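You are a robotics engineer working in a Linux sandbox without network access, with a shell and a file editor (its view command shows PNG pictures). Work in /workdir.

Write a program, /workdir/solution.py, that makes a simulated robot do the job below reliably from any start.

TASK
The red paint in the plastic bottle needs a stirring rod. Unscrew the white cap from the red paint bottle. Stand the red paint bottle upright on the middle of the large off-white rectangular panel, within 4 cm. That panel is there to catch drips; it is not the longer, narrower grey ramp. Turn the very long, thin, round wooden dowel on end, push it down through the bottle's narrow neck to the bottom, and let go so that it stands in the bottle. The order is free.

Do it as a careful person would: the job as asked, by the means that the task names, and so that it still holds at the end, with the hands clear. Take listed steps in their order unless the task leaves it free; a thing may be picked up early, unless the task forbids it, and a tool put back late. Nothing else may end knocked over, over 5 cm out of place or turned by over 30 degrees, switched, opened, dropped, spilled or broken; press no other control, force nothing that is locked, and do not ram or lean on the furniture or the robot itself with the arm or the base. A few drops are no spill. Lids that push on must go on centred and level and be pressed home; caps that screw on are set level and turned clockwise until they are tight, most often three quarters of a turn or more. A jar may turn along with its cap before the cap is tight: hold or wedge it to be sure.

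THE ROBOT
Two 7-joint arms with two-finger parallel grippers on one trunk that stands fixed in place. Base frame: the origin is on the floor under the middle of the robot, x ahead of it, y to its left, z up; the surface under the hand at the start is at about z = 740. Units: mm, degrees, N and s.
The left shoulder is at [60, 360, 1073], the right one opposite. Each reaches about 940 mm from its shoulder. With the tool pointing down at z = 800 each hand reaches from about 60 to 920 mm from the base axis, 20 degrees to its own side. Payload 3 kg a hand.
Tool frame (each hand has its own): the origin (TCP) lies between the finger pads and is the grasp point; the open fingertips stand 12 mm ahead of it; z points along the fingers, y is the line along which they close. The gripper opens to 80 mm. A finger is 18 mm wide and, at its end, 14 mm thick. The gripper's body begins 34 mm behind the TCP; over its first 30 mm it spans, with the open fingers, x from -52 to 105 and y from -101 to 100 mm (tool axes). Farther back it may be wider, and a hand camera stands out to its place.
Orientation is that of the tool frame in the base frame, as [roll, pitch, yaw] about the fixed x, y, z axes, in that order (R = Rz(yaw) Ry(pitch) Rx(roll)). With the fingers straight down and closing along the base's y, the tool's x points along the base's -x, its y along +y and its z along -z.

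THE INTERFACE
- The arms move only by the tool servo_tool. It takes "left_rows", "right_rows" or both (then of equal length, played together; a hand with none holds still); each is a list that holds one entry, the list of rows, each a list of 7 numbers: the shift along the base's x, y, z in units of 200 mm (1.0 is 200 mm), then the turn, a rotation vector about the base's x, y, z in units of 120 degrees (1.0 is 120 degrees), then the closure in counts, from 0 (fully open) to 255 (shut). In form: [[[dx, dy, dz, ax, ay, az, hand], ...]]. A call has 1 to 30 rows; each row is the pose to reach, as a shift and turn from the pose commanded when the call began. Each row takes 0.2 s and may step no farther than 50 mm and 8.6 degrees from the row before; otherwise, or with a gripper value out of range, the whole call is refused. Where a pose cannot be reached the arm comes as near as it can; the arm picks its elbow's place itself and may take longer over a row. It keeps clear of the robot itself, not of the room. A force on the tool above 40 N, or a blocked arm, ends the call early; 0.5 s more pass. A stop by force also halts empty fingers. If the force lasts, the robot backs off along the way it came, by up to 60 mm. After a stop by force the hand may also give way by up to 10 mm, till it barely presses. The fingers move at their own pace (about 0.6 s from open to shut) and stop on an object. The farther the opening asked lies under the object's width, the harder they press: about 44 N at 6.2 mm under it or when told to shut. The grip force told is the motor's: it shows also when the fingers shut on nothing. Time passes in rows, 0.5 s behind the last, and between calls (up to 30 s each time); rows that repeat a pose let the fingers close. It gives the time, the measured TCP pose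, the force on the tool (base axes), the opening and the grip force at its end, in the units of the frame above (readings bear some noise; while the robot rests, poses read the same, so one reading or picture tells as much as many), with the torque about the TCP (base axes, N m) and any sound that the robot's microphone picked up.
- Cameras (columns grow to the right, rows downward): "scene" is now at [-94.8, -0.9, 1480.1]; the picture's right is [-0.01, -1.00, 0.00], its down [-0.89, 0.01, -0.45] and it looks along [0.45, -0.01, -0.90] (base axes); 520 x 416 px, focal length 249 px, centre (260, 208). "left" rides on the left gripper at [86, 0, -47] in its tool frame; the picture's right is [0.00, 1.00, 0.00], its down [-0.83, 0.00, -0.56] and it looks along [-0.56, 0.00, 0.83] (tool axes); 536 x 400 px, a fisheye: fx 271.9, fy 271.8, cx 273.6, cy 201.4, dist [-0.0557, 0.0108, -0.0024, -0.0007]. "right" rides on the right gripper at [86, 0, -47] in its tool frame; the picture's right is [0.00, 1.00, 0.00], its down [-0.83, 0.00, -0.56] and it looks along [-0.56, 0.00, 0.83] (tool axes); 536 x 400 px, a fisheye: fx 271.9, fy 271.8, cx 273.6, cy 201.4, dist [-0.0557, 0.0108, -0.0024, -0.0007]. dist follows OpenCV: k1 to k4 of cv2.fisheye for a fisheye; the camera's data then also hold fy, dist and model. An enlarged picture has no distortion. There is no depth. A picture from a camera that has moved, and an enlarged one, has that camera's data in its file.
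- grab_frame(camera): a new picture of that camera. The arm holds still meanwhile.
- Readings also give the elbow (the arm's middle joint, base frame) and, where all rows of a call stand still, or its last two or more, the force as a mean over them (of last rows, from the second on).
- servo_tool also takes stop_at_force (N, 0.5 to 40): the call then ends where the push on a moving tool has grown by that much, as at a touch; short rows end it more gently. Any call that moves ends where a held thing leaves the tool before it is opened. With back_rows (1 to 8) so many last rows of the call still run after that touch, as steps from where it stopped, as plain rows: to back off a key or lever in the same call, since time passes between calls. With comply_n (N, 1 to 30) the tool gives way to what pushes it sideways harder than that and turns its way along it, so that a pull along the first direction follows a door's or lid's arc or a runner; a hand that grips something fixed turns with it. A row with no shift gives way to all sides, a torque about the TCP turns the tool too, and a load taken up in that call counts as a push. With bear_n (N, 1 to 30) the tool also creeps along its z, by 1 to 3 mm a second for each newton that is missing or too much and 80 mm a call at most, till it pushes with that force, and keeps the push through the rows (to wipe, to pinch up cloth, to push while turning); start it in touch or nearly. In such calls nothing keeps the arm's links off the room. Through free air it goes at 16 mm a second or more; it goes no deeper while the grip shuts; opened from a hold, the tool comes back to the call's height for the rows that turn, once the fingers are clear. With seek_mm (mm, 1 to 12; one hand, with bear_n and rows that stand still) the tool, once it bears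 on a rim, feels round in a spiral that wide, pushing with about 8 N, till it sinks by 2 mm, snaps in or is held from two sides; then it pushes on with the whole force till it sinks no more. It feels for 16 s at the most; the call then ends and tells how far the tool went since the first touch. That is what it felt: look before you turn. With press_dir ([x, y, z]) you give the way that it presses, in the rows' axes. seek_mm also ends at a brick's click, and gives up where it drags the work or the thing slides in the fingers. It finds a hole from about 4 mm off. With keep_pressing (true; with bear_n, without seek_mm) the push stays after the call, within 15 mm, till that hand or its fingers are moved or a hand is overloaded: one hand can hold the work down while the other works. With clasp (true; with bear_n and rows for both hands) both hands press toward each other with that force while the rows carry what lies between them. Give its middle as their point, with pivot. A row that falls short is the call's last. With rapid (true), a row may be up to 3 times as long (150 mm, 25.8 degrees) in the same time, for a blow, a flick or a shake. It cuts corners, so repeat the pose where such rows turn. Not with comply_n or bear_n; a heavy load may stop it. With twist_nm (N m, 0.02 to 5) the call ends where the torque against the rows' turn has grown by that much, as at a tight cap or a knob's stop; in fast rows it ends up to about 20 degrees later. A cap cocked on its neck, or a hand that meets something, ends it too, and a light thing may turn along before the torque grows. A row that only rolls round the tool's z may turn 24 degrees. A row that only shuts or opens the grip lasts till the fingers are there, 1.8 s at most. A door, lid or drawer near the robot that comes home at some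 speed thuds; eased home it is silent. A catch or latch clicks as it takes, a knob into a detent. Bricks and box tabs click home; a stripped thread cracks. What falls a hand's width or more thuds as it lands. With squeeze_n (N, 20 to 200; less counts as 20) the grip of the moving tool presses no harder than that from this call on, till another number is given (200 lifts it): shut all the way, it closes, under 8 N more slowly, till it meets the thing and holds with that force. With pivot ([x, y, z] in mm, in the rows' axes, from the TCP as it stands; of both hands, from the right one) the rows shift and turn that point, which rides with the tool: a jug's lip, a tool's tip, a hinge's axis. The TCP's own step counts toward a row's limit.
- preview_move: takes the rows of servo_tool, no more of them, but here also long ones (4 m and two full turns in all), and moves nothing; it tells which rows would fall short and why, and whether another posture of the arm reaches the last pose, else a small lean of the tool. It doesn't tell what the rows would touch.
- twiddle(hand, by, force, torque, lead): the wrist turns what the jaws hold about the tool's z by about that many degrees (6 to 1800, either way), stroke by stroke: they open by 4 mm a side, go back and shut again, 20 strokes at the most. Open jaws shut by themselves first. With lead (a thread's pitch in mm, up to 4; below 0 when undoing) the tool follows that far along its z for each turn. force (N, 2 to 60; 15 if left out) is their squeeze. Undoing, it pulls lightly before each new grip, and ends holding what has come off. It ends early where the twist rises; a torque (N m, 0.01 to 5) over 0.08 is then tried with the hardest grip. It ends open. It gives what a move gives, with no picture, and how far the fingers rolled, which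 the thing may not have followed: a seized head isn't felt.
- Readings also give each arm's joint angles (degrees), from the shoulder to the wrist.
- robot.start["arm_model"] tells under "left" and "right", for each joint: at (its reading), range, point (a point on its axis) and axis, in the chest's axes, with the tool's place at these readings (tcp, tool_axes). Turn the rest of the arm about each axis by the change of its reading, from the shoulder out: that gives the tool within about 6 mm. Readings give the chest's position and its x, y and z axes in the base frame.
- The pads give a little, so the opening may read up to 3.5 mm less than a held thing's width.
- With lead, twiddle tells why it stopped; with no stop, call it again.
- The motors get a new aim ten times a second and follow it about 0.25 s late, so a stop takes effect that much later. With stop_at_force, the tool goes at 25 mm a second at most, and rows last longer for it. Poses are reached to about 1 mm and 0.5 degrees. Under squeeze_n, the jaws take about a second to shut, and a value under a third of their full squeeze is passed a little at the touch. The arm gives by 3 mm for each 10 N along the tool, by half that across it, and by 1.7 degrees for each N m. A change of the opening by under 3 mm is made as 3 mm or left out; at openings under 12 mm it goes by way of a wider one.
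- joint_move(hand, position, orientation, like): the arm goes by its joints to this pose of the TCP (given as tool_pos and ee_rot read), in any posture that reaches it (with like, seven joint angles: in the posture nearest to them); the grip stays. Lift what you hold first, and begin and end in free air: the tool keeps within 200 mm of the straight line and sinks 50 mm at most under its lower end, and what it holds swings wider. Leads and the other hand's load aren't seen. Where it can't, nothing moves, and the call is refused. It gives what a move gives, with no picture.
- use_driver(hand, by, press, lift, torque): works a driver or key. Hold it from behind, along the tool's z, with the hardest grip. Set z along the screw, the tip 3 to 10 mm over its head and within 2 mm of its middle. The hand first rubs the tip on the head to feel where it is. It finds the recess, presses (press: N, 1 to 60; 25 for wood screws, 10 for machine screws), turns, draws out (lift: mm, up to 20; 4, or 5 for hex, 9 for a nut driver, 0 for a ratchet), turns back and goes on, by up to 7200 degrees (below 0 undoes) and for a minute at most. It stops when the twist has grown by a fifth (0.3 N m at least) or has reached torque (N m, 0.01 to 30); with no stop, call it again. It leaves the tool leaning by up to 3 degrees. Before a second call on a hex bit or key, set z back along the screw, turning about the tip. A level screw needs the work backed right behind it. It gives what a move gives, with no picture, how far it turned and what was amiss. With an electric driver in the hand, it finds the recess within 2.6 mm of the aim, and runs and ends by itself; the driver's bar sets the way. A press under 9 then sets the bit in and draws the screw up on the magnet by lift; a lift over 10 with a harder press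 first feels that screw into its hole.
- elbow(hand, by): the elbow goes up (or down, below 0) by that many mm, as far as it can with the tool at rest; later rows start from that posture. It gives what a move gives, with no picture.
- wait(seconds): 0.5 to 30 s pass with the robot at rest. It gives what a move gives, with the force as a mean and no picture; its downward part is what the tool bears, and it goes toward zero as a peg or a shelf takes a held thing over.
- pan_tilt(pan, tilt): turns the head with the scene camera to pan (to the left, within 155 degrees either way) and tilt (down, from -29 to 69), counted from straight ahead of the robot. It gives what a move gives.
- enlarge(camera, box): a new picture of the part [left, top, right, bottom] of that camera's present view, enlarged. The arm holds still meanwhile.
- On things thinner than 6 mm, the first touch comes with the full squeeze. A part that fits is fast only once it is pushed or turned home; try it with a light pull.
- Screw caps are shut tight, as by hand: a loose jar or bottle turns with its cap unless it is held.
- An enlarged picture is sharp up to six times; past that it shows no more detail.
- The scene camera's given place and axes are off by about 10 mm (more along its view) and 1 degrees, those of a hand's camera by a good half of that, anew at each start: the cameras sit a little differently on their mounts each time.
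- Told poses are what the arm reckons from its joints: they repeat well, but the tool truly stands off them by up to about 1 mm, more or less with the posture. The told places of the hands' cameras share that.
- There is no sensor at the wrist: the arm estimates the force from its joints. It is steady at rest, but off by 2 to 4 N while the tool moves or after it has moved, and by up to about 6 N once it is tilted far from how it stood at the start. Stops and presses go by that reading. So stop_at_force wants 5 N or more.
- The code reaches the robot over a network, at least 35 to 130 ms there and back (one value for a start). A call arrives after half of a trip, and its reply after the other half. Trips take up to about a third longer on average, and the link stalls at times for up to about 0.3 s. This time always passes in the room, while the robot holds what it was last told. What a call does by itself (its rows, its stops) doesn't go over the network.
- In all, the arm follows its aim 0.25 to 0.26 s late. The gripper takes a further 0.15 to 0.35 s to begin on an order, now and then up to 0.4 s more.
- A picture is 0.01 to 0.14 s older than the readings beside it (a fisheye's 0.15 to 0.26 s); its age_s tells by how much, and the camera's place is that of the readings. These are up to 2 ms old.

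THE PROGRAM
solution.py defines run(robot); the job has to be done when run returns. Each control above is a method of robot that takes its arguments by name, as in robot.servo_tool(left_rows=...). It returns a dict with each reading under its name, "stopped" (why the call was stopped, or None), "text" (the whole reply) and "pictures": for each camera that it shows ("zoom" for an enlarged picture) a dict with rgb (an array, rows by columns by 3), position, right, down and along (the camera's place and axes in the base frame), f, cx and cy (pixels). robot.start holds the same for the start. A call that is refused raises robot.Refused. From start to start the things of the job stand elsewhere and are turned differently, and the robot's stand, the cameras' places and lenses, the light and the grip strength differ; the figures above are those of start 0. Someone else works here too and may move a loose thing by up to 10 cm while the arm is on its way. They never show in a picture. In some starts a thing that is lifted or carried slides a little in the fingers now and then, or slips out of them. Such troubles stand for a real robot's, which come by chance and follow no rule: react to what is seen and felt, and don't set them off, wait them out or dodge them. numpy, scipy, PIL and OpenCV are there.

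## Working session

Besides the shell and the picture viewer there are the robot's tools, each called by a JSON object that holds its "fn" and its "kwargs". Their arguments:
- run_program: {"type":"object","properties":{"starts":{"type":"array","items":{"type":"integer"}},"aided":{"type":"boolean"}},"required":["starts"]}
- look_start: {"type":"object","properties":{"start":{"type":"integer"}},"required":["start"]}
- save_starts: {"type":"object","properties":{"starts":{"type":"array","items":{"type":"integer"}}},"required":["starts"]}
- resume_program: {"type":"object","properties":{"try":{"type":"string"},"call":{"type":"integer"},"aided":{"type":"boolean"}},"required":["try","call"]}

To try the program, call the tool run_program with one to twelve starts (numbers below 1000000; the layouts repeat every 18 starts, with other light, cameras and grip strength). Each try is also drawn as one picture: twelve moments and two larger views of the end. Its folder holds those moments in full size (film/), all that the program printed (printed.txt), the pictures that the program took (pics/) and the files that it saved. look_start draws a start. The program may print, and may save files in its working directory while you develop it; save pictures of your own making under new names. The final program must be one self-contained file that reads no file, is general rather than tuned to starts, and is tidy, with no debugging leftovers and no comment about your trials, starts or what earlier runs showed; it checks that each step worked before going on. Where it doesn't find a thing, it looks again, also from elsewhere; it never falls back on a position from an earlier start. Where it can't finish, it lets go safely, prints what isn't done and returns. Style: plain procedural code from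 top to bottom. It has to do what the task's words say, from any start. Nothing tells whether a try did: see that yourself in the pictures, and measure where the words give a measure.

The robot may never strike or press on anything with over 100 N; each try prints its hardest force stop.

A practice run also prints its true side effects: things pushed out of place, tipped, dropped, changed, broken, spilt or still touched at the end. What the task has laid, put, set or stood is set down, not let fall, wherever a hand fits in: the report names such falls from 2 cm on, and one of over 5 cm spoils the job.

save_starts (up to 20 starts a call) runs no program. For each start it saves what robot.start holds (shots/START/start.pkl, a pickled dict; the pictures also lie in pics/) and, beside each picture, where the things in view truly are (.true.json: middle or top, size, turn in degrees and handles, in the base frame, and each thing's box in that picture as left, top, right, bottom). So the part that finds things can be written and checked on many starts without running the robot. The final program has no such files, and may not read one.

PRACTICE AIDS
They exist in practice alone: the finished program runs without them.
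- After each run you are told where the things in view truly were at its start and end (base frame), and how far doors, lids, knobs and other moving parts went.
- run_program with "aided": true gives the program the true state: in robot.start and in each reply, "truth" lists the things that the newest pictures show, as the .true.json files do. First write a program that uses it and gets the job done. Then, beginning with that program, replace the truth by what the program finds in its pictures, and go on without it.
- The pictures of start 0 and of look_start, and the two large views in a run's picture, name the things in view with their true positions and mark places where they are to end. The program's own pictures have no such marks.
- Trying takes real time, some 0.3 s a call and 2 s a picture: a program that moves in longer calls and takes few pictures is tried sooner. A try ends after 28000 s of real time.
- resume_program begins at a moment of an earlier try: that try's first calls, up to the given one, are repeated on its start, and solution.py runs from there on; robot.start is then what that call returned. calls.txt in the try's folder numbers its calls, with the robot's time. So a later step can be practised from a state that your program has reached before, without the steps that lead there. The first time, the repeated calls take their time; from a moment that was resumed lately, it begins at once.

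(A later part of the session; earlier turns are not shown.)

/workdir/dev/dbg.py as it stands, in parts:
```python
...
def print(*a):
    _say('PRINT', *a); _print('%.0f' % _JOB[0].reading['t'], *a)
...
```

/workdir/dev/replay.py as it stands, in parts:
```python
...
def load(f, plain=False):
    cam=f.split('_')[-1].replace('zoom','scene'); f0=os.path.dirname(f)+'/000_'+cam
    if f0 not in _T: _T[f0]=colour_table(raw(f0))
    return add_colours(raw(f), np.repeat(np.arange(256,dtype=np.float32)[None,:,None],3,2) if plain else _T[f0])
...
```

{"fn": "resume_program", "kwargs": {"try": "079_start846", "call": 93}}

```text
start 846: the program ran to its end; ended at 222 s after 42 calls; force stops 0; side effects: paint red is still touched; picture: runs/082_start846/film.png
truly, at the start (base frame, mm): red paint bottle middle [396.0, 56.0, 806.0], turned -92.0 degrees; spare floor panel middle [472.0, 371.0, 744.0], turned -19.0 degrees; wooden dowel middle [450.0, -222.0, 742.0], turned -30.0 degrees; spare wheel middle [670.0, -245.0, 751.0], turned -90.0 degrees; model timber middle [735.0, -138.0, 747.0], turned -85.0 degrees; model timber middle [750.0, -160.0, 747.0], turned -86.0 degrees; model pallet middle [775.0, -255.0, 745.0], turned -99.0 degrees; green battery middle [680.0, -350.0, 750.0], turned -86.0 degrees; lid middle [396.0, 56.0, 862.0], turned -92.0 degrees; far cab door middle [549.0, -545.0, 899.0], turned to 0.0 degrees (shut 0.0, open 80.0); model timber middle [760.0, -75.0, 747.0], turned -104.0 degrees; model skip middle [680.0, 5.0, 763.0], turned 0.0 degrees; blue model drum middle [895.0, -150.0, 771.0], turned -90.0 degrees
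truly, at the end (base frame, mm): red paint bottle middle [477.0, 40.0, 806.0], turned -92.0 degrees; spare floor panel middle [472.0, 371.0, 744.0], turned -19.0 degrees; wooden dowel middle [476.0, 47.0, 884.0], turned -179.0 degrees; lid middle [453.0, -70.0, 754.0], turned 151.0 degrees; stray screw middle [632.0, -57.0, 742.0], turned -106.0 degrees; model skip middle [680.0, 5.0, 763.0], turned 0.0 degrees; model timber middle [760.0, -75.0, 747.0], turned -104.0 degrees; model timber middle [735.0, -138.0, 747.0], turned -85.0 degrees; yellow duster middle [773.0, 156.0, 740.0], its own corners [[673.0, 260.0, 741.0], [667.0, 62.0, 741.0], [866.0, 56.0, 742.0], [872.0, 253.0, 741.0]], 100% lying open; cup of nuts middle [805.0, 15.0, 770.0], turned -90.0 degrees; model timber middle [750.0, -160.0, 747.0], turned -86.0 degrees; spare wheel middle [670.0, -245.0, 751.0], turned -90.0 degrees; paint brush middle [764.0, 291.0, 745.0], turned 5.0 degrees; model pallet middle [775.0, -255.0, 745.0], turned -99.0 degrees; paint stirrer middle [791.0, 334.0, 744.0], turned -10.0 degrees; orange battery middle [910.0, 90.0, 750.0], turned -96.0 degrees
truly, parts that move: far cab door turns from 0 (shut) to 80 (open) degrees: 0 at the start, 0 to 0 on the way, 0 at the end; near cab door turns from 0 (shut) to 80 (open) degrees: 0 at the start, 0 to 0 on the way, 0 at the end; truck front wheels turns from 0 (shut) to 360 (open) degrees: -0 at the start, -0 to -0 on the way, -0 at the end
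True [-5.11613787  1.82581508  9.11186039]
grip [array([ 453.04602078, -315.60729984]), np.float64(239.67832492858884), np.float64(20.0)]
see (array([ 454.05213734, -316.19726101]), np.float64(239.61372422228283), np.float64(107.64882951623072))
see (array([ 455.12648668, -316.82647895]), np.float64(239.64362447055237), np.float64(88.64075057782406))
see (array([ 455.41311455, -316.99203802]), np.float64(239.98884885654715), np.float64(-27.638316462954936))
tip [   0.     9.5 -160.5] [   0.89391131   12.17052539 -167.40473821]
stands
```

```bash
cd /workdir; cp dev/final_v12.py solution.py; md5sum solution.py dev/clean.py; tail -5 solution.py
```

```text
2f2adf297762e7948a806ff7668756b2  solution.py
2f2adf297762e7948a806ff7668756b2  dev/clean.py
            break
    if undone:
        print(f"Not done: {', '.join(undone)}.")
    else:
        print("The open bottle stands on the panel with the dowel in it.")
```

{"fn": "run_program", "kwargs": {"starts": [868,869,870,871,872,873,874,875,876,877,878,879]}}

```text
start 868: the program ran to its end; ended at 249 s after 148 calls; force stops 0; side effects: none; picture: runs/083_start868/film.png
truly, at the start (base frame, mm): red paint bottle middle [567.0, -95.0, 806.0], turned 23.0 degrees; spare floor panel middle [435.0, 119.0, 744.0], turned -74.0 degrees; wooden dowel middle [450.0, -272.0, 742.0], turned -30.0 degrees; lid middle [567.0, -95.0, 862.0], turned 23.0 degrees; near cab door middle [375.0, -595.0, 899.0], turned to 0.0 degrees (shut 0.0, open 80.0); far cab door middle [549.0, -595.0, 899.0], turned to 0.0 degrees (shut 0.0, open 80.0)
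truly, at the end (base frame, mm): red paint bottle middle [435.0, 115.0, 814.0], turned 19.0 degrees; spare floor panel middle [435.0, 119.0, 744.0], turned -74.0 degrees; wooden dowel middle [435.0, 108.0, 892.0], turned 175.0 degrees; lid middle [431.0, -174.0, 754.0], turned -93.0 degrees; stray screw middle [632.0, -107.0, 742.0], turned -106.0 degrees; model skip middle [680.0, -45.0, 763.0], turned 0.0 degrees; spare wheel middle [670.0, -295.0, 751.0], turned -90.0 degrees; model timber middle [735.0, -188.0, 747.0], turned -85.0 degrees; model timber middle [750.0, -210.0, 747.0], turned -86.0 degrees; model timber middle [760.0, -125.0, 747.0], turned -104.0 degrees
truly, parts that move: near cab door turns from 0 (shut) to 80 (open) degrees: 0 at the start, 0 to 0 on the way, 0 at the end; far cab door turns from 0 (shut) to 80 (open) degrees: 0 at the start, 0 to 0 on the way, 0 at the end; truck front wheels turns from 0 (shut) to 360 (open) degrees: -0 at the start, -0 to -0 on the way, -0 at the end
The open bottle stands on the panel with the dowel in it.

start 869: the program ran to its end; ended at 264 s after 164 calls; force stops 0; side effects: none; picture: runs/083_start869/film.png
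truly, at the start (base frame, mm): red paint bottle middle [412.0, 50.0, 806.0], turned 3.0 degrees; spare floor panel middle [476.0, 311.0, 744.0], turned 21.0 degrees; wooden dowel middle [450.0, -222.0, 742.0], turned -30.0 degrees; lid middle [412.0, 50.0, 862.0], turned 3.0 degrees; model skip middle [680.0, 5.0, 763.0], turned 0.0 degrees; spare wheel middle [670.0, -245.0, 751.0], turned -90.0 degrees; model timber middle [735.0, -138.0, 747.0], turned -85.0 degrees; model timber middle [750.0, -160.0, 747.0], turned -86.0 degrees; model timber middle [760.0, -75.0, 747.0], turned -104.0 degrees
truly, at the end (base frame, mm): red paint bottle middle [480.0, 309.0, 814.0], turned 4.0 degrees; spare floor panel middle [476.0, 311.0, 744.0], turned 21.0 degrees; wooden dowel middle [479.0, 316.0, 892.0], turned -178.0 degrees; lid middle [460.0, -71.0, 754.0], turned -112.0 degrees; model skip middle [680.0, 5.0, 763.0], turned 0.0 degrees; spare wheel middle [670.0, -245.0, 751.0], turned -90.0 degrees; model timber middle [735.0, -138.0, 747.0], turned -85.0 degrees; model timber middle [760.0, -75.0, 747.0], turned -104.0 degrees; model timber middle [750.0, -160.0, 747.0], turned -86.0 degrees
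truly, parts that move: near cab door turns from 0 (shut) to 80 (open) degrees: 0 at the start, 0 to 0 on the way, 0 at the end; far cab door turns from 0 (shut) to 80 (open) degrees: 0 at the start, 0 to 0 on the way, 0 at the end; truck front wheels turns from 0 (shut) to 360 (open) degrees: -0 at the start, -0 to -0 on the way, -0 at the end
Setback: the dowel is not where it was.
The open bottle stands on the panel with the dowel in it.

start 870: the program ran to its end; ended at 252 s after 158 calls; force stops 0; side effects: none; picture: runs/083_start870/film.png
truly, at the start (base frame, mm): red paint bottle middle [568.0, 34.0, 806.0], turned -50.0 degrees; spare floor panel middle [455.0, 440.0, 744.0], turned 146.0 degrees; wooden dowel middle [450.0, -272.0, 742.0], turned -30.0 degrees; lid middle [568.0, 34.0, 862.0], turned -50.0 degrees; model skip middle [680.0, -45.0, 763.0], turned 0.0 degrees; spare wheel middle [670.0, -295.0, 751.0], turned -90.0 degrees; model timber middle [735.0, -188.0, 747.0], turned -85.0 degrees; model timber middle [760.0, -125.0, 747.0], turned -104.0 degrees; model timber middle [750.0, -210.0, 747.0], turned -86.0 degrees
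truly, at the end (base frame, mm): red paint bottle middle [460.0, 444.0, 814.0], turned -45.0 degrees; spare floor panel middle [455.0, 440.0, 744.0], turned 146.0 degrees; wooden dowel middle [454.0, 445.0, 892.0], turned -172.0 degrees; lid middle [460.0, -71.0, 754.0], turned -164.0 degrees; model skip middle [680.0, -45.0, 763.0], turned 0.0 degrees; model timber middle [735.0, -188.0, 747.0], turned -85.0 degrees; model timber middle [760.0, -125.0, 747.0], turned -104.0 degrees
truly, parts that move: near cab door turns from 0 (shut) to 80 (open) degrees: 0 at the start, 0 to 0 on the way, 0 at the end; far cab door turns from 0 (shut) to 80 (open) degrees: 0 at the start, 0 to 0 on the way, 0 at the end; truck front wheels turns from 0 (shut) to 360 (open) degrees: -0 at the start, -0 to -0 on the way, -0 at the end; drill switch turns from 0 (shut) to 24 (open) degrees: -0 at the start, -0 to -0 on the way, -0 at the end
The open bottle stands on the panel with the dowel in it.

start 871: the program ran to its end; ended at 263 s after 161 calls; force stops 1, the hardest at 40 N; side effects: none; picture: runs/083_start871/film.png
truly, at the start (base frame, mm): red paint bottle middle [454.0, 20.0, 806.0], turned -114.0 degrees; spare floor panel middle [496.0, 521.0, 744.0], turned -42.0 degrees; wooden dowel middle [500.0, -172.0, 742.0], turned -30.0 degrees; lid middle [454.0, 20.0, 862.0], turned -114.0 degrees; far cab door middle [599.0, -495.0, 899.0], turned to 0.0 degrees (shut 0.0, open 80.0)
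truly, at the end (base frame, mm): red paint bottle middle [493.0, 522.0, 814.0], turned -114.0 degrees; spare floor panel middle [496.0, 521.0, 744.0], turned -42.0 degrees; wooden dowel middle [492.0, 516.0, 892.0], turned 179.0 degrees; lid middle [474.0, -69.0, 754.0], turned 131.0 degrees; model skip middle [730.0, 55.0, 763.0], turned 0.0 degrees; spare wheel middle [720.0, -195.0, 751.0], turned -90.0 degrees
truly, parts that move: far cab door turns from 0 (shut) to 80 (open) degrees: 0 at the start, 0 to 0 on the way, 0 at the end; near cab door turns from 0 (shut) to 80 (open) degrees: 0 at the start, 0 to 0 on the way, 0 at the end; truck front wheels turns from 0 (shut) to 360 (open) degrees: -0 at the start, -0 to -0 on the way, -0 at the end
The open bottle stands on the panel with the dowel in it.

start 872: the program ran to its end; ended at 252 s after 155 calls; force stops 0; side effects: none; picture: runs/083_start872/film.png
truly, at the start (base frame, mm): red paint bottle middle [564.0, -103.0, 806.0], turned 85.0 degrees; spare floor panel middle [414.0, 382.0, 744.0], turned -178.0 degrees; wooden dowel middle [450.0, -272.0, 742.0], turned -30.0 degrees; lid middle [564.0, -103.0, 862.0], turned 85.0 degrees; far cab door middle [549.0, -595.0, 899.0], turned to 0.0 degrees (shut 0.0, open 80.0); spare wheel middle [670.0, -295.0, 751.0], turned -90.0 degrees; green battery middle [680.0, -400.0, 750.0], turned -86.0 degrees; model timber middle [735.0, -188.0, 747.0], turned -85.0 degrees; near cab door middle [375.0, -595.0, 899.0], turned to 0.0 degrees (shut 0.0, open 80.0); model timber middle [750.0, -210.0, 747.0], turned -86.0 degrees; model pallet middle [775.0, -305.0, 745.0], turned -99.0 degrees; paint brush middle [764.0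, 241.0, 745.0], turned 5.0 degrees; model skip middle [680.0, -45.0, 763.0], turned 0.0 degrees; model timber middle [760.0, -125.0, 747.0], turned -104.0 degrees
truly, at the end (base frame, mm): red paint bottle middle [413.0, 380.0, 814.0], turned 82.0 degrees; spare floor panel middle [414.0, 382.0, 744.0], turned -178.0 degrees; wooden dowel middle [412.0, 386.0, 892.0], turned -177.0 degrees; lid middle [462.0, -69.0, 754.0], turned -32.0 degrees; model skip middle [680.0, -45.0, 763.0], turned 0.0 degrees; model timber middle [735.0, -188.0, 747.0], turned -85.0 degrees; model timber middle [760.0, -125.0, 747.0], turned -104.0 degrees
truly, parts that move: far cab door turns from 0 (shut) to 80 (open) degrees: 0 at the start, 0 to 0 on the way, 0 at the end; near cab door turns from 0 (shut) to 80 (open) degrees: 0 at the start, 0 to 0 on the way, 0 at the end; truck front wheels turns from 0 (shut) to 360 (open) degrees: -0 at the start, -0 to -0 on the way, -0 at the end
The open bottle stands on the panel with the dowel in it.

start 873: the program ran to its end; ended at 267 s after 167 calls; force stops 0; side effects: none; picture: runs/083_start873/film.png
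truly, at the start (base frame, mm): red paint bottle middle [415.0, 277.0, 806.0], turned -8.0 degrees; spare floor panel middle [456.0, 525.0, 744.0], turned 139.0 degrees; wooden dowel middle [450.0, -222.0, 742.0], turned -30.0 degrees; lid middle [415.0, 277.0, 862.0], turned -8.0 degrees
truly, at the end (base frame, mm): red paint bottle middle [458.0, 520.0, 814.0], turned -8.0 degrees; spare floor panel middle [456.0, 525.0, 744.0], turned 139.0 degrees; wooden dowel middle [458.0, 514.0, 892.0], turned 178.0 degrees; lid middle [463.0, -73.0, 754.0], turned -117.0 degrees; model skip middle [680.0, 5.0, 763.0], turned 0.0 degrees; spare wheel middle [670.0, -245.0, 751.0], turned -90.0 degrees; model timber middle [735.0, -138.0, 747.0], turned -85.0 degrees; model timber middle [760.0, -75.0, 747.0], turned -104.0 degrees; model timber middle [750.0, -160.0, 747.0], turned -86.0 degrees
truly, parts that move: near cab door turns from 0 (shut) to 80 (open) degrees: 0 at the start, 0 to 0 on the way, 0 at the end; far cab door turns from 0 (shut) to 80 (open) degrees: 0 at the start, 0 to 0 on the way, 0 at the end; truck front wheels turns from 0 (shut) to 360 (open) degrees: -0 at the start, -0 to -0 on the way, -0 at the end; drill switch turns from 0 (shut) to 24 (open) degrees: -0 at the start, -0 to -0 on the way, -0 at the end
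The open bottle stands on the panel with the dowel in it.

start 874: the program ran to its end; ended at 264 s after 168 calls; force stops 0; side effects: none; picture: runs/083_start874/film.png
truly, at the start (base frame, mm): red paint bottle middle [534.0, 103.0, 806.0], turned 145.0 degrees; spare floor panel middle [465.0, 285.0, 744.0], turned -127.0 degrees; wooden dowel middle [450.0, -222.0, 742.0], turned -30.0 degrees; spare wheel middle [670.0, -245.0, 751.0], turned -90.0 degrees; model timber middle [735.0, -138.0, 747.0], turned -85.0 degrees; model timber middle [750.0, -160.0, 747.0], turned -86.0 degrees; lid middle [534.0, 103.0, 862.0], turned 145.0 degrees; model pallet middle [775.0, -255.0, 745.0], turned -99.0 degrees; model timber middle [760.0, -75.0, 747.0], turned -104.0 degrees; model skip middle [680.0, 5.0, 763.0], turned 0.0 degrees; green battery middle [680.0, -350.0, 750.0], turned -86.0 degrees; blue model drum middle [895.0, -150.0, 771.0], turned -90.0 degrees; cup of nuts middle [805.0, 15.0, 770.0], turned -90.0 degrees; blue model drum middle [908.0, -108.0, 771.0], turned -20.0 degrees; model pallet middle [795.0, -375.0, 745.0], turned -69.0 degrees; model pallet middle [875.0, -290.0, 745.0], turned -117.0 degrees
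truly, at the end (base frame, mm): red paint bottle middle [468.0, 291.0, 814.0], turned 145.0 degrees; spare floor panel middle [465.0, 285.0, 744.0], turned -127.0 degrees; wooden dowel middle [467.0, 285.0, 892.0], turned 178.0 degrees; lid middle [459.0, -69.0, 754.0], turned 28.0 degrees; model skip middle [680.0, 5.0, 763.0], turned 0.0 degrees; spare wheel middle [670.0, -245.0, 751.0], turned -90.0 degrees; model timber middle [735.0, -138.0, 747.0], turned -85.0 degrees; model timber middle [760.0, -75.0, 747.0], turned -104.0 degrees
truly, parts that move: near cab door turns from 0 (shut) to 80 (open) degrees: 0 at the start, 0 to 0 on the way, 0 at the end; far cab door turns from 0 (shut) to 80 (open) degrees: 0 at the start, 0 to 0 on the way, 0 at the end; truck front wheels turns from 0 (shut) to 360 (open) degrees: -0 at the start, -0 to -0 on the way, -0 at the end
Setback: the dowel is not where it was.
The open bottle stands on the panel with the dowel in it.

start 875: the program ran to its end; ended at 288 s after 189 calls; force stops 0; side effects: none; picture: runs/083_start875/film.png
truly, at the start (base frame, mm): red paint bottle middle [578.0, 136.0, 806.0], turned 126.0 degrees; spare floor panel middle [509.0, 434.0, 744.0], turned 58.0 degrees; wooden dowel middle [500.0, -222.0, 742.0], turned -30.0 degrees; lid middle [578.0, 136.0, 862.0], turned 126.0 degrees
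truly, at the end (base frame, mm): red paint bottle middle [497.0, 438.0, 814.0], turned 134.0 degrees; spare floor panel middle [509.0, 434.0, 744.0], turned 58.0 degrees; wooden dowel middle [496.0, 432.0, 892.0], turned 179.0 degrees; lid middle [458.0, -68.0, 754.0], turned 19.0 degrees; model skip middle [730.0, 5.0, 763.0], turned 0.0 degrees
truly, parts that move: near cab door turns from 0 (shut) to 80 (open) degrees: 0 at the start, 0 to 0 on the way, 0 at the end; far cab door turns from 0 (shut) to 80 (open) degrees: 0 at the start, 0 to 0 on the way, 0 at the end; truck front wheels turns from 0 (shut) to 360 (open) degrees: -0 at the start, -0 to -0 on the way, -0 at the end
The open bottle stands on the panel with the dowel in it.

start 876: the program ran to its end; ended at 247 s after 156 calls; force stops 0; side effects: none; picture: runs/083_start876/film.png
truly, at the start (base frame, mm): red paint bottle middle [547.0, 92.0, 806.0], turned -95.0 degrees; spare floor panel middle [531.0, 474.0, 744.0], turned -3.0 degrees; wooden dowel middle [500.0, -272.0, 742.0], turned -30.0 degrees; lid middle [547.0, 92.0, 862.0], turned -95.0 degrees
truly, at the end (base frame, mm): red paint bottle middle [527.0, 474.0, 814.0], turned -99.0 degrees; spare floor panel middle [531.0, 474.0, 744.0], turned -3.0 degrees; wooden dowel middle [527.0, 481.0, 892.0], turned 180.0 degrees; lid middle [473.0, -71.0, 754.0], turned 146.0 degrees; model skip middle [730.0, -45.0, 763.0], turned 0.0 degrees
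truly, parts that move: near cab door turns from 0 (shut) to 80 (open) degrees: 0 at the start, 0 to 0 on the way, 0 at the end; far cab door turns from 0 (shut) to 80 (open) degrees: 0 at the start, 0 to 0 on the way, 0 at the end; truck front wheels turns from 0 (shut) to 360 (open) degrees: -0 at the start, -0 to -0 on the way, -0 at the end; drill switch turns from 0 (shut) to 24 (open) degrees: -0 at the start, -0 to -0 on the way, -0 at the end
The open bottle stands on the panel with the dowel in it.

start 877: the program ran to its end; ended at 282 s after 174 calls; force stops 0; side effects: none; picture: runs/083_start877/film.png
truly, at the start (base frame, mm): red paint bottle middle [512.0, 330.0, 806.0], turned -118.0 degrees; spare floor panel middle [479.0, 492.0, 744.0], turned -139.0 degrees; wooden dowel middle [500.0, -172.0, 742.0], turned -30.0 degrees; lid middle [512.0, 330.0, 862.0], turned -118.0 degrees
truly, at the end (base frame, mm): red paint bottle middle [467.0, 490.0, 814.0], turned -119.0 degrees; spare floor panel middle [479.0, 492.0, 744.0], turned -139.0 degrees; wooden dowel middle [461.0, 490.0, 892.0], turned 180.0 degrees; lid middle [475.0, -70.0, 754.0], turned 128.0 degrees; model skip middle [730.0, 55.0, 763.0], turned 0.0 degrees; spare wheel middle [720.0, -195.0, 751.0], turned -90.0 degrees
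truly, parts that move: near cab door turns from 0 (shut) to 80 (open) degrees: 0 at the start, 0 to 0 on the way, 0 at the end; far cab door turns from 0 (shut) to 80 (open) degrees: 0 at the start, 0 to 0 on the way, 0 at the end; truck front wheels turns from 0 (shut) to 360 (open) degrees: -0 at the start, -0 to -0 on the way, -0 at the end
The open bottle stands on the panel with the dowel in it.

start 878: the program ran to its end; ended at 266 s after 167 calls; force stops 0; side effects: none; picture: runs/083_start878/film.png
truly, at the start (base frame, mm): red paint bottle middle [540.0, 173.0, 806.0], turned 45.0 degrees; spare floor panel middle [508.0, 571.0, 744.0], turned 123.0 degrees; wooden dowel middle [450.0, -172.0, 742.0], turned -30.0 degrees; lid middle [540.0, 173.0, 862.0], turned 45.0 degrees
truly, at the end (base frame, mm): red paint bottle middle [515.0, 569.0, 814.0], turned 45.0 degrees; spare floor panel middle [508.0, 571.0, 744.0], turned 123.0 degrees; wooden dowel middle [515.0, 576.0, 892.0], turned 180.0 degrees; lid middle [434.0, -67.0, 754.0], turned -69.0 degrees; model skip middle [680.0, 55.0, 763.0], turned 0.0 degrees; spare wheel middle [670.0, -195.0, 751.0], turned -90.0 degrees; model timber middle [735.0, -88.0, 747.0], turned -85.0 degrees; model timber middle [750.0, -110.0, 747.0], turned -86.0 degrees; model timber middle [760.0, -25.0, 747.0], turned -104.0 degrees
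truly, parts that move: near cab door turns from 0 (shut) to 80 (open) degrees: 0 at the start, 0 to 0 on the way, 0 at the end; far cab door turns from 0 (shut) to 80 (open) degrees: 0 at the start, 0 to 0 on the way, 0 at the end; truck front wheels turns from 0 (shut) to 360 (open) degrees: -0 at the start, -0 to -0 on the way, -0 at the end; drill switch turns from 0 (shut) to 24 (open) degrees: -0 at the start, -0 to -0 on the way, -0 at the end
The open bottle stands on the panel with the dowel in it.

start 879: the program ran to its end; ended at 332 s after 224 calls; force stops 0; side effects: dowel on the floor; dowel was dropped, not set down; dowel was not pressed home; picture: runs/083_start879/film.png
truly, at the start (base frame, mm): red paint bottle middle [630.0, -131.0, 806.0], turned 89.0 degrees; spare floor panel middle [464.0, 434.0, 744.0], turned -110.0 degrees; wooden dowel middle [500.0, -272.0, 742.0], turned -30.0 degrees; lid middle [630.0, -131.0, 862.0], turned 89.0 degrees; near cab door middle [425.0, -595.0, 899.0], turned to 0.0 degrees (shut 0.0, open 80.0)
truly, at the end (base frame, mm): red paint bottle middle [469.0, 442.0, 814.0], turned 89.0 degrees; spare floor panel middle [464.0, 434.0, 744.0], turned -110.0 degrees; wooden dowel middle [132.0, 463.0, 2.0], turned -101.0 degrees; near cab door middle [425.0, -595.0, 899.0], turned to 0.0 degrees (shut 0.0, open 80.0)
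truly, parts that move: near cab door turns from 0 (shut) to 80 (open) degrees: 0 at the start, 0 to 0 on the way, 0 at the end; far cab door turns from 0 (shut) to 80 (open) degrees: 0 at the start, 0 to 0 on the way, 0 at the end; truck front wheels turns from 0 (shut) to 360 (open) degrees: -0 at the start, -0 to -0 on the way, -0 at the end
Setback: the dowel does not stand in the bottle.
Setback: the dowel is not to be seen.
Setback: the dowel is not to be seen.
Setback: the dowel is not to be seen.
Setback: the dowel is not to be seen.
Setback: the dowel is not to be seen.
Not done: standing the dowel in the bottle.
```

View /workdir/runs/083_start879/film.png

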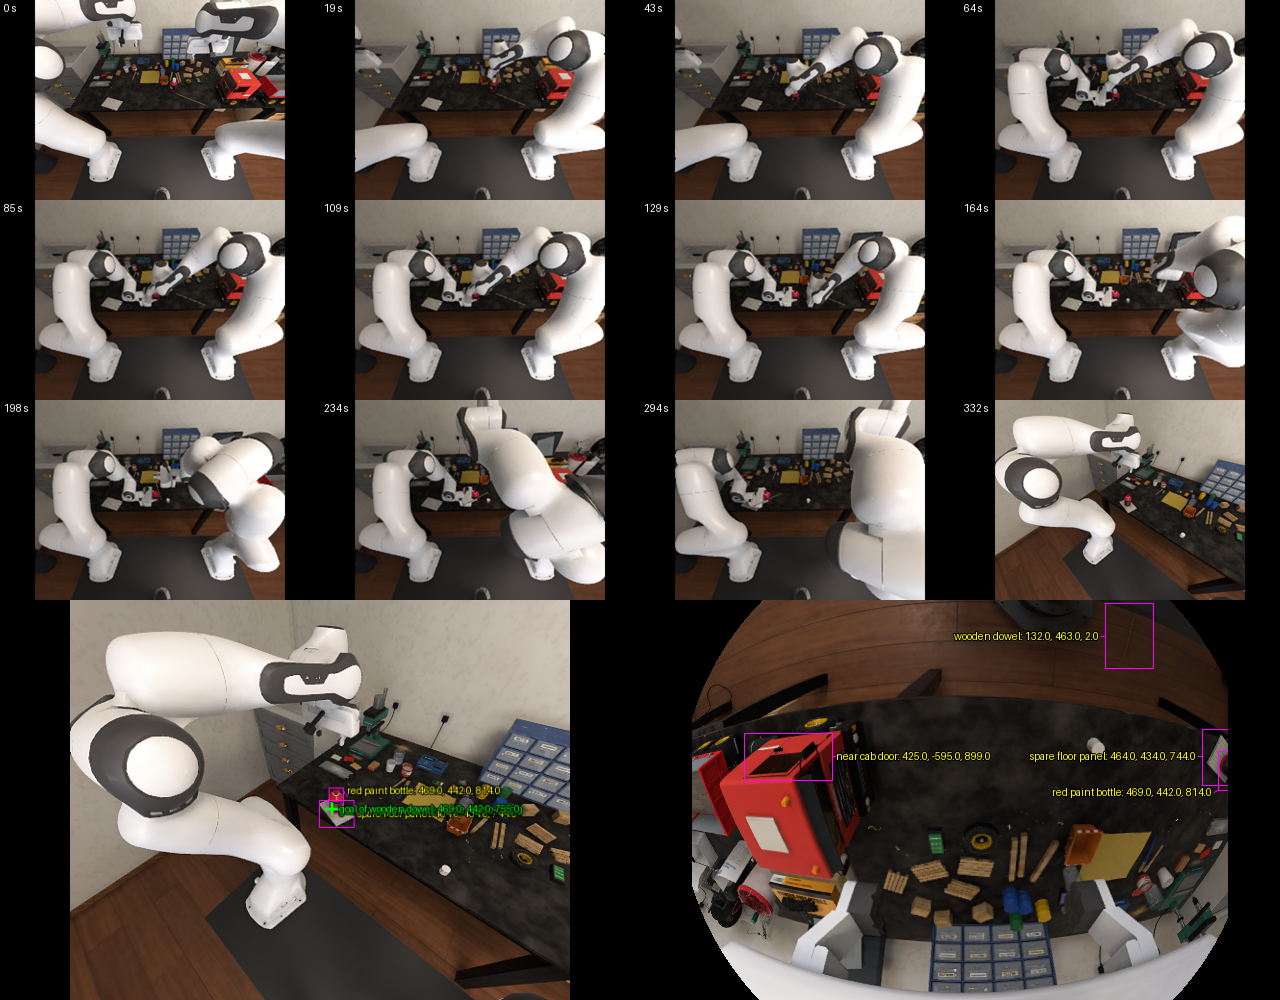

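```bash
cd /workdir; ls runs/083_start879 runs/083_start879/pics | tr '\n' ' '; echo; sed -n 80,150p runs/083_start879/calls.txt | tr '\n' ';'; echo; grep -v "servo_tool$\|grab_frame$" runs/083_start871/calls.txt; cat dev/sheet.py
```

```text
runs/083_start879: calls.txt film film.png pics printed.txt solution.py  runs/083_start879/pics: 000_left.json 000_left.png 000_right.json 000_right.png 000_scene.json 000_scene.png 002_left.json 002_left.png 005_right.json 005_right.png 009_right.json 009_right.png 011_right.json 011_right.png 013_right.json 013_right.png 016_right.json 016_right.png 019_right.json 019_right.png 023_right.json 023_right.png 026_right.json 026_right.png 028_right.json 028_right.png 031_right.json 031_right.png 033_right.json 033_right.png 044_right.json 044_right.png 049_right.json 049_right.png 055_right.json 055_right.png 100_right.json 100_right.png 102_left.json 102_left.png 107_right.json 107_right.png 112_right.json 112_right.png 114_right.json 114_right.png 120_right.json 120_right.png 129_left.json 129_left.png 131_left.json 131_left.png 134_left.json 134_left.png 150_left.json 150_left.png 153_left.json 153_left.png 156_right.json 156_right.png 158_right.json 158_right.png 161_right.json 161_right.png 163_right.json 163_right.png 165_right.json 165_right.png 167_left.json 167_left.png 169_right.json 169_right.png 171_right.json 171_right.png 174_right.json 174_right.png 176_right.json 176_right.png 178_right.json 178_right.png 180_left.json 180_left.png 182_right.json 182_right.png 184_right.json 184_right.png 186_right.json 186_right.png 189_right.json 189_right.png 191_right.json 191_right.png 193_left.json 193_left.png 195_right.json 195_right.png 197_right.json 197_right.png 199_right.json 199_right.png 201_right.json 201_right.png 204_right.json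 204_right.png 206_left.json 206_left.png 208_right.json 208_right.png 210_right.json 210_right.png 212_right.json 212_right.png 214_right.json 214_right.png 216_right.json 216_right.png 220_left.json 220_left.png 222_left.json 222_left.png 224_left.json 224_left.png 226_left.json 226_left.png 229_left.json 229_left.png 231_left.json 231_left.png 233_left.json 233_left.png 235_left.json 235_left.png 237_left.json 237_left.png 239_left.json 239_left.png 241_left.json 241_left.png 243_left.json 243_left.png 246_left.json 246_left.png 248_left.json 248_left.png 250_zoom.json 250_zoom.png 260_left.json 260_left.png 
80 133.1 s grab_frame;81 135.4 s servo_tool;82 135.5 s grab_frame;83 137.2 s servo_tool;84 139.0 s servo_tool;85 143.6 s servo_tool;86 143.7 s grab_frame;87 145.3 s servo_tool;88 148.5 s servo_tool;89 150.3 s servo_tool;90 150.4 s grab_frame;91 152.8 s servo_tool;92 152.9 s grab_frame;93 154.1 s servo_tool;94 156.1 s servo_tool;95 157.8 s servo_tool;96 158.8 s servo_tool;97 158.8 s grab_frame;98 160.2 s servo_tool;99 162.0 s servo_tool;100 164.3 s servo_tool;101 168.2 s servo_tool;102 172.0 s servo_tool;103 175.8 s servo_tool;104 175.9 s grab_frame;105 178.0 s servo_tool;106 178.1 s grab_frame;107 180.1 s servo_tool;108 181.7 s servo_tool;109 181.8 s grab_frame;110 183.5 s servo_tool;111 185.0 s servo_tool;112 187.4 s servo_tool;113 192.8 s servo_tool;114 197.9 s servo_tool;115 199.2 s servo_tool;116 200.7 s servo_tool;117 202.8 s servo_tool;118 204.0 s servo_tool;119 205.2 s servo_tool;120 206.8 s servo_tool;121 209.2 s servo_tool;122 209.3 s grab_frame;123 210.5 s servo_tool;124 211.7 s servo_tool;125 211.8 s grab_frame;126 213.1 s servo_tool;127 218.1 s servo_tool;128 218.2 s grab_frame;129 220.0 s servo_tool;130 220.1 s grab_frame;131 221.9 s servo_tool;132 222.0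 s grab_frame;133 224.7 s servo_tool;134 224.8 s grab_frame;135 226.8 s servo_tool;136 226.9 s grab_frame;137 228.7 s servo_tool;138 228.7 s grab_frame;139 230.2 s servo_tool;140 230.3 s grab_frame;141 232.1 s servo_tool;142 232.2 s grab_frame;143 234.0 s servo_tool;144 234.1 s grab_frame;145 236.9 s servo_tool;146 236.9 s grab_frame;147 238.9 s servo_tool;148 239.0 s grab_frame;149 240.8 s servo_tool;150 240.9 s grab_frame;
151 243.1 s pan_tilt
152 243.2 s enlarge
import sys
from PIL import Image, ImageDraw
run,out,*names=sys.argv[1:]
W,H=536,400
im=Image.new('RGB',(W*3,H*((len(names)+2)//3)))
for i,n in enumerate(names):
    p=Image.open(f'runs/{run}/pics/{n}.png').convert('RGB'); ImageDraw.Draw(p).text((4,4),n,fill=(255,255,0))
    im.paste(p,((i%3)*W,(i//3)*H))
im.save(out)
```

```bash
cd /workdir; python dev/sheet.py 083_start879 /tmp/s.png 102_left 120_right 129_left 131_left 134_left 150_left 153_left 156_right 114_right; python - <<'E'
import json
for n in ['102_left','129_left','131_left','134_left','150_left']:
    print(n, json.load(open(f'/workdir/runs/083_start879/pics/{n}.json')))
E
```

```text
102_left {'position': [501.1, 85.9, 882.8], 'right': [-1.0, 0.0012, 0.0022], 'down': [-0.0012, 0.5594, -0.8288], 'along': [-0.0022, -0.8288, -0.5594], 'f': 271.9, 'cx': 273.6, 'cy': 201.4, 'fy': 271.8, 'dist': [-0.0557, 0.0108, -0.0024, -0.0007], 'model': 'fisheye', 'age_s': 0.219}
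129_left {'position': [501.0, 85.9, 882.8], 'right': [-1.0, 0.0012, 0.0008], 'down': [-0.0, 0.5591, -0.8291], 'along': [-0.0014, -0.8291, -0.5591], 'f': 271.9, 'cx': 273.6, 'cy': 201.4, 'fy': 271.8, 'dist': [-0.0557, 0.0108, -0.0024, -0.0007], 'model': 'fisheye', 'age_s': 0.223}
131_left {'position': [501.2, 85.9, 882.8], 'right': [-1.0, 0.0012, 0.0019], 'down': [-0.0009, 0.5593, -0.8289], 'along': [-0.002, -0.8289, -0.5593], 'f': 271.9, 'cx': 273.6, 'cy': 201.4, 'fy': 271.8, 'dist': [-0.0557, 0.0108, -0.0024, -0.0007], 'model': 'fisheye', 'age_s': 0.235}
134_left {'position': [501.2, 85.8, 882.8], 'right': [-1.0, 0.0008, 0.0027], 'down': [-0.0018, 0.5592, -0.829], 'along': [-0.0022, -0.829, -0.5592], 'f': 271.9, 'cx': 273.6, 'cy': 201.4, 'fy': 271.8, 'dist': [-0.0557, 0.0108, -0.0024, -0.0007], 'model': 'fisheye', 'age_s': 0.243}
150_left {'position': [501.2, 85.8, 882.8], 'right': [-1.0, 0.0013, 0.0023], 'down': [-0.0012, 0.5596, -0.8287], 'along': [-0.0024, -0.8287, -0.5596], 'f': 271.9, 'cx': 273.6, 'cy': 201.4, 'fy': 271.8, 'dist': [-0.0557, 0.0108, -0.0024, -0.0007], 'model': 'fisheye', 'age_s': 0.216}
```

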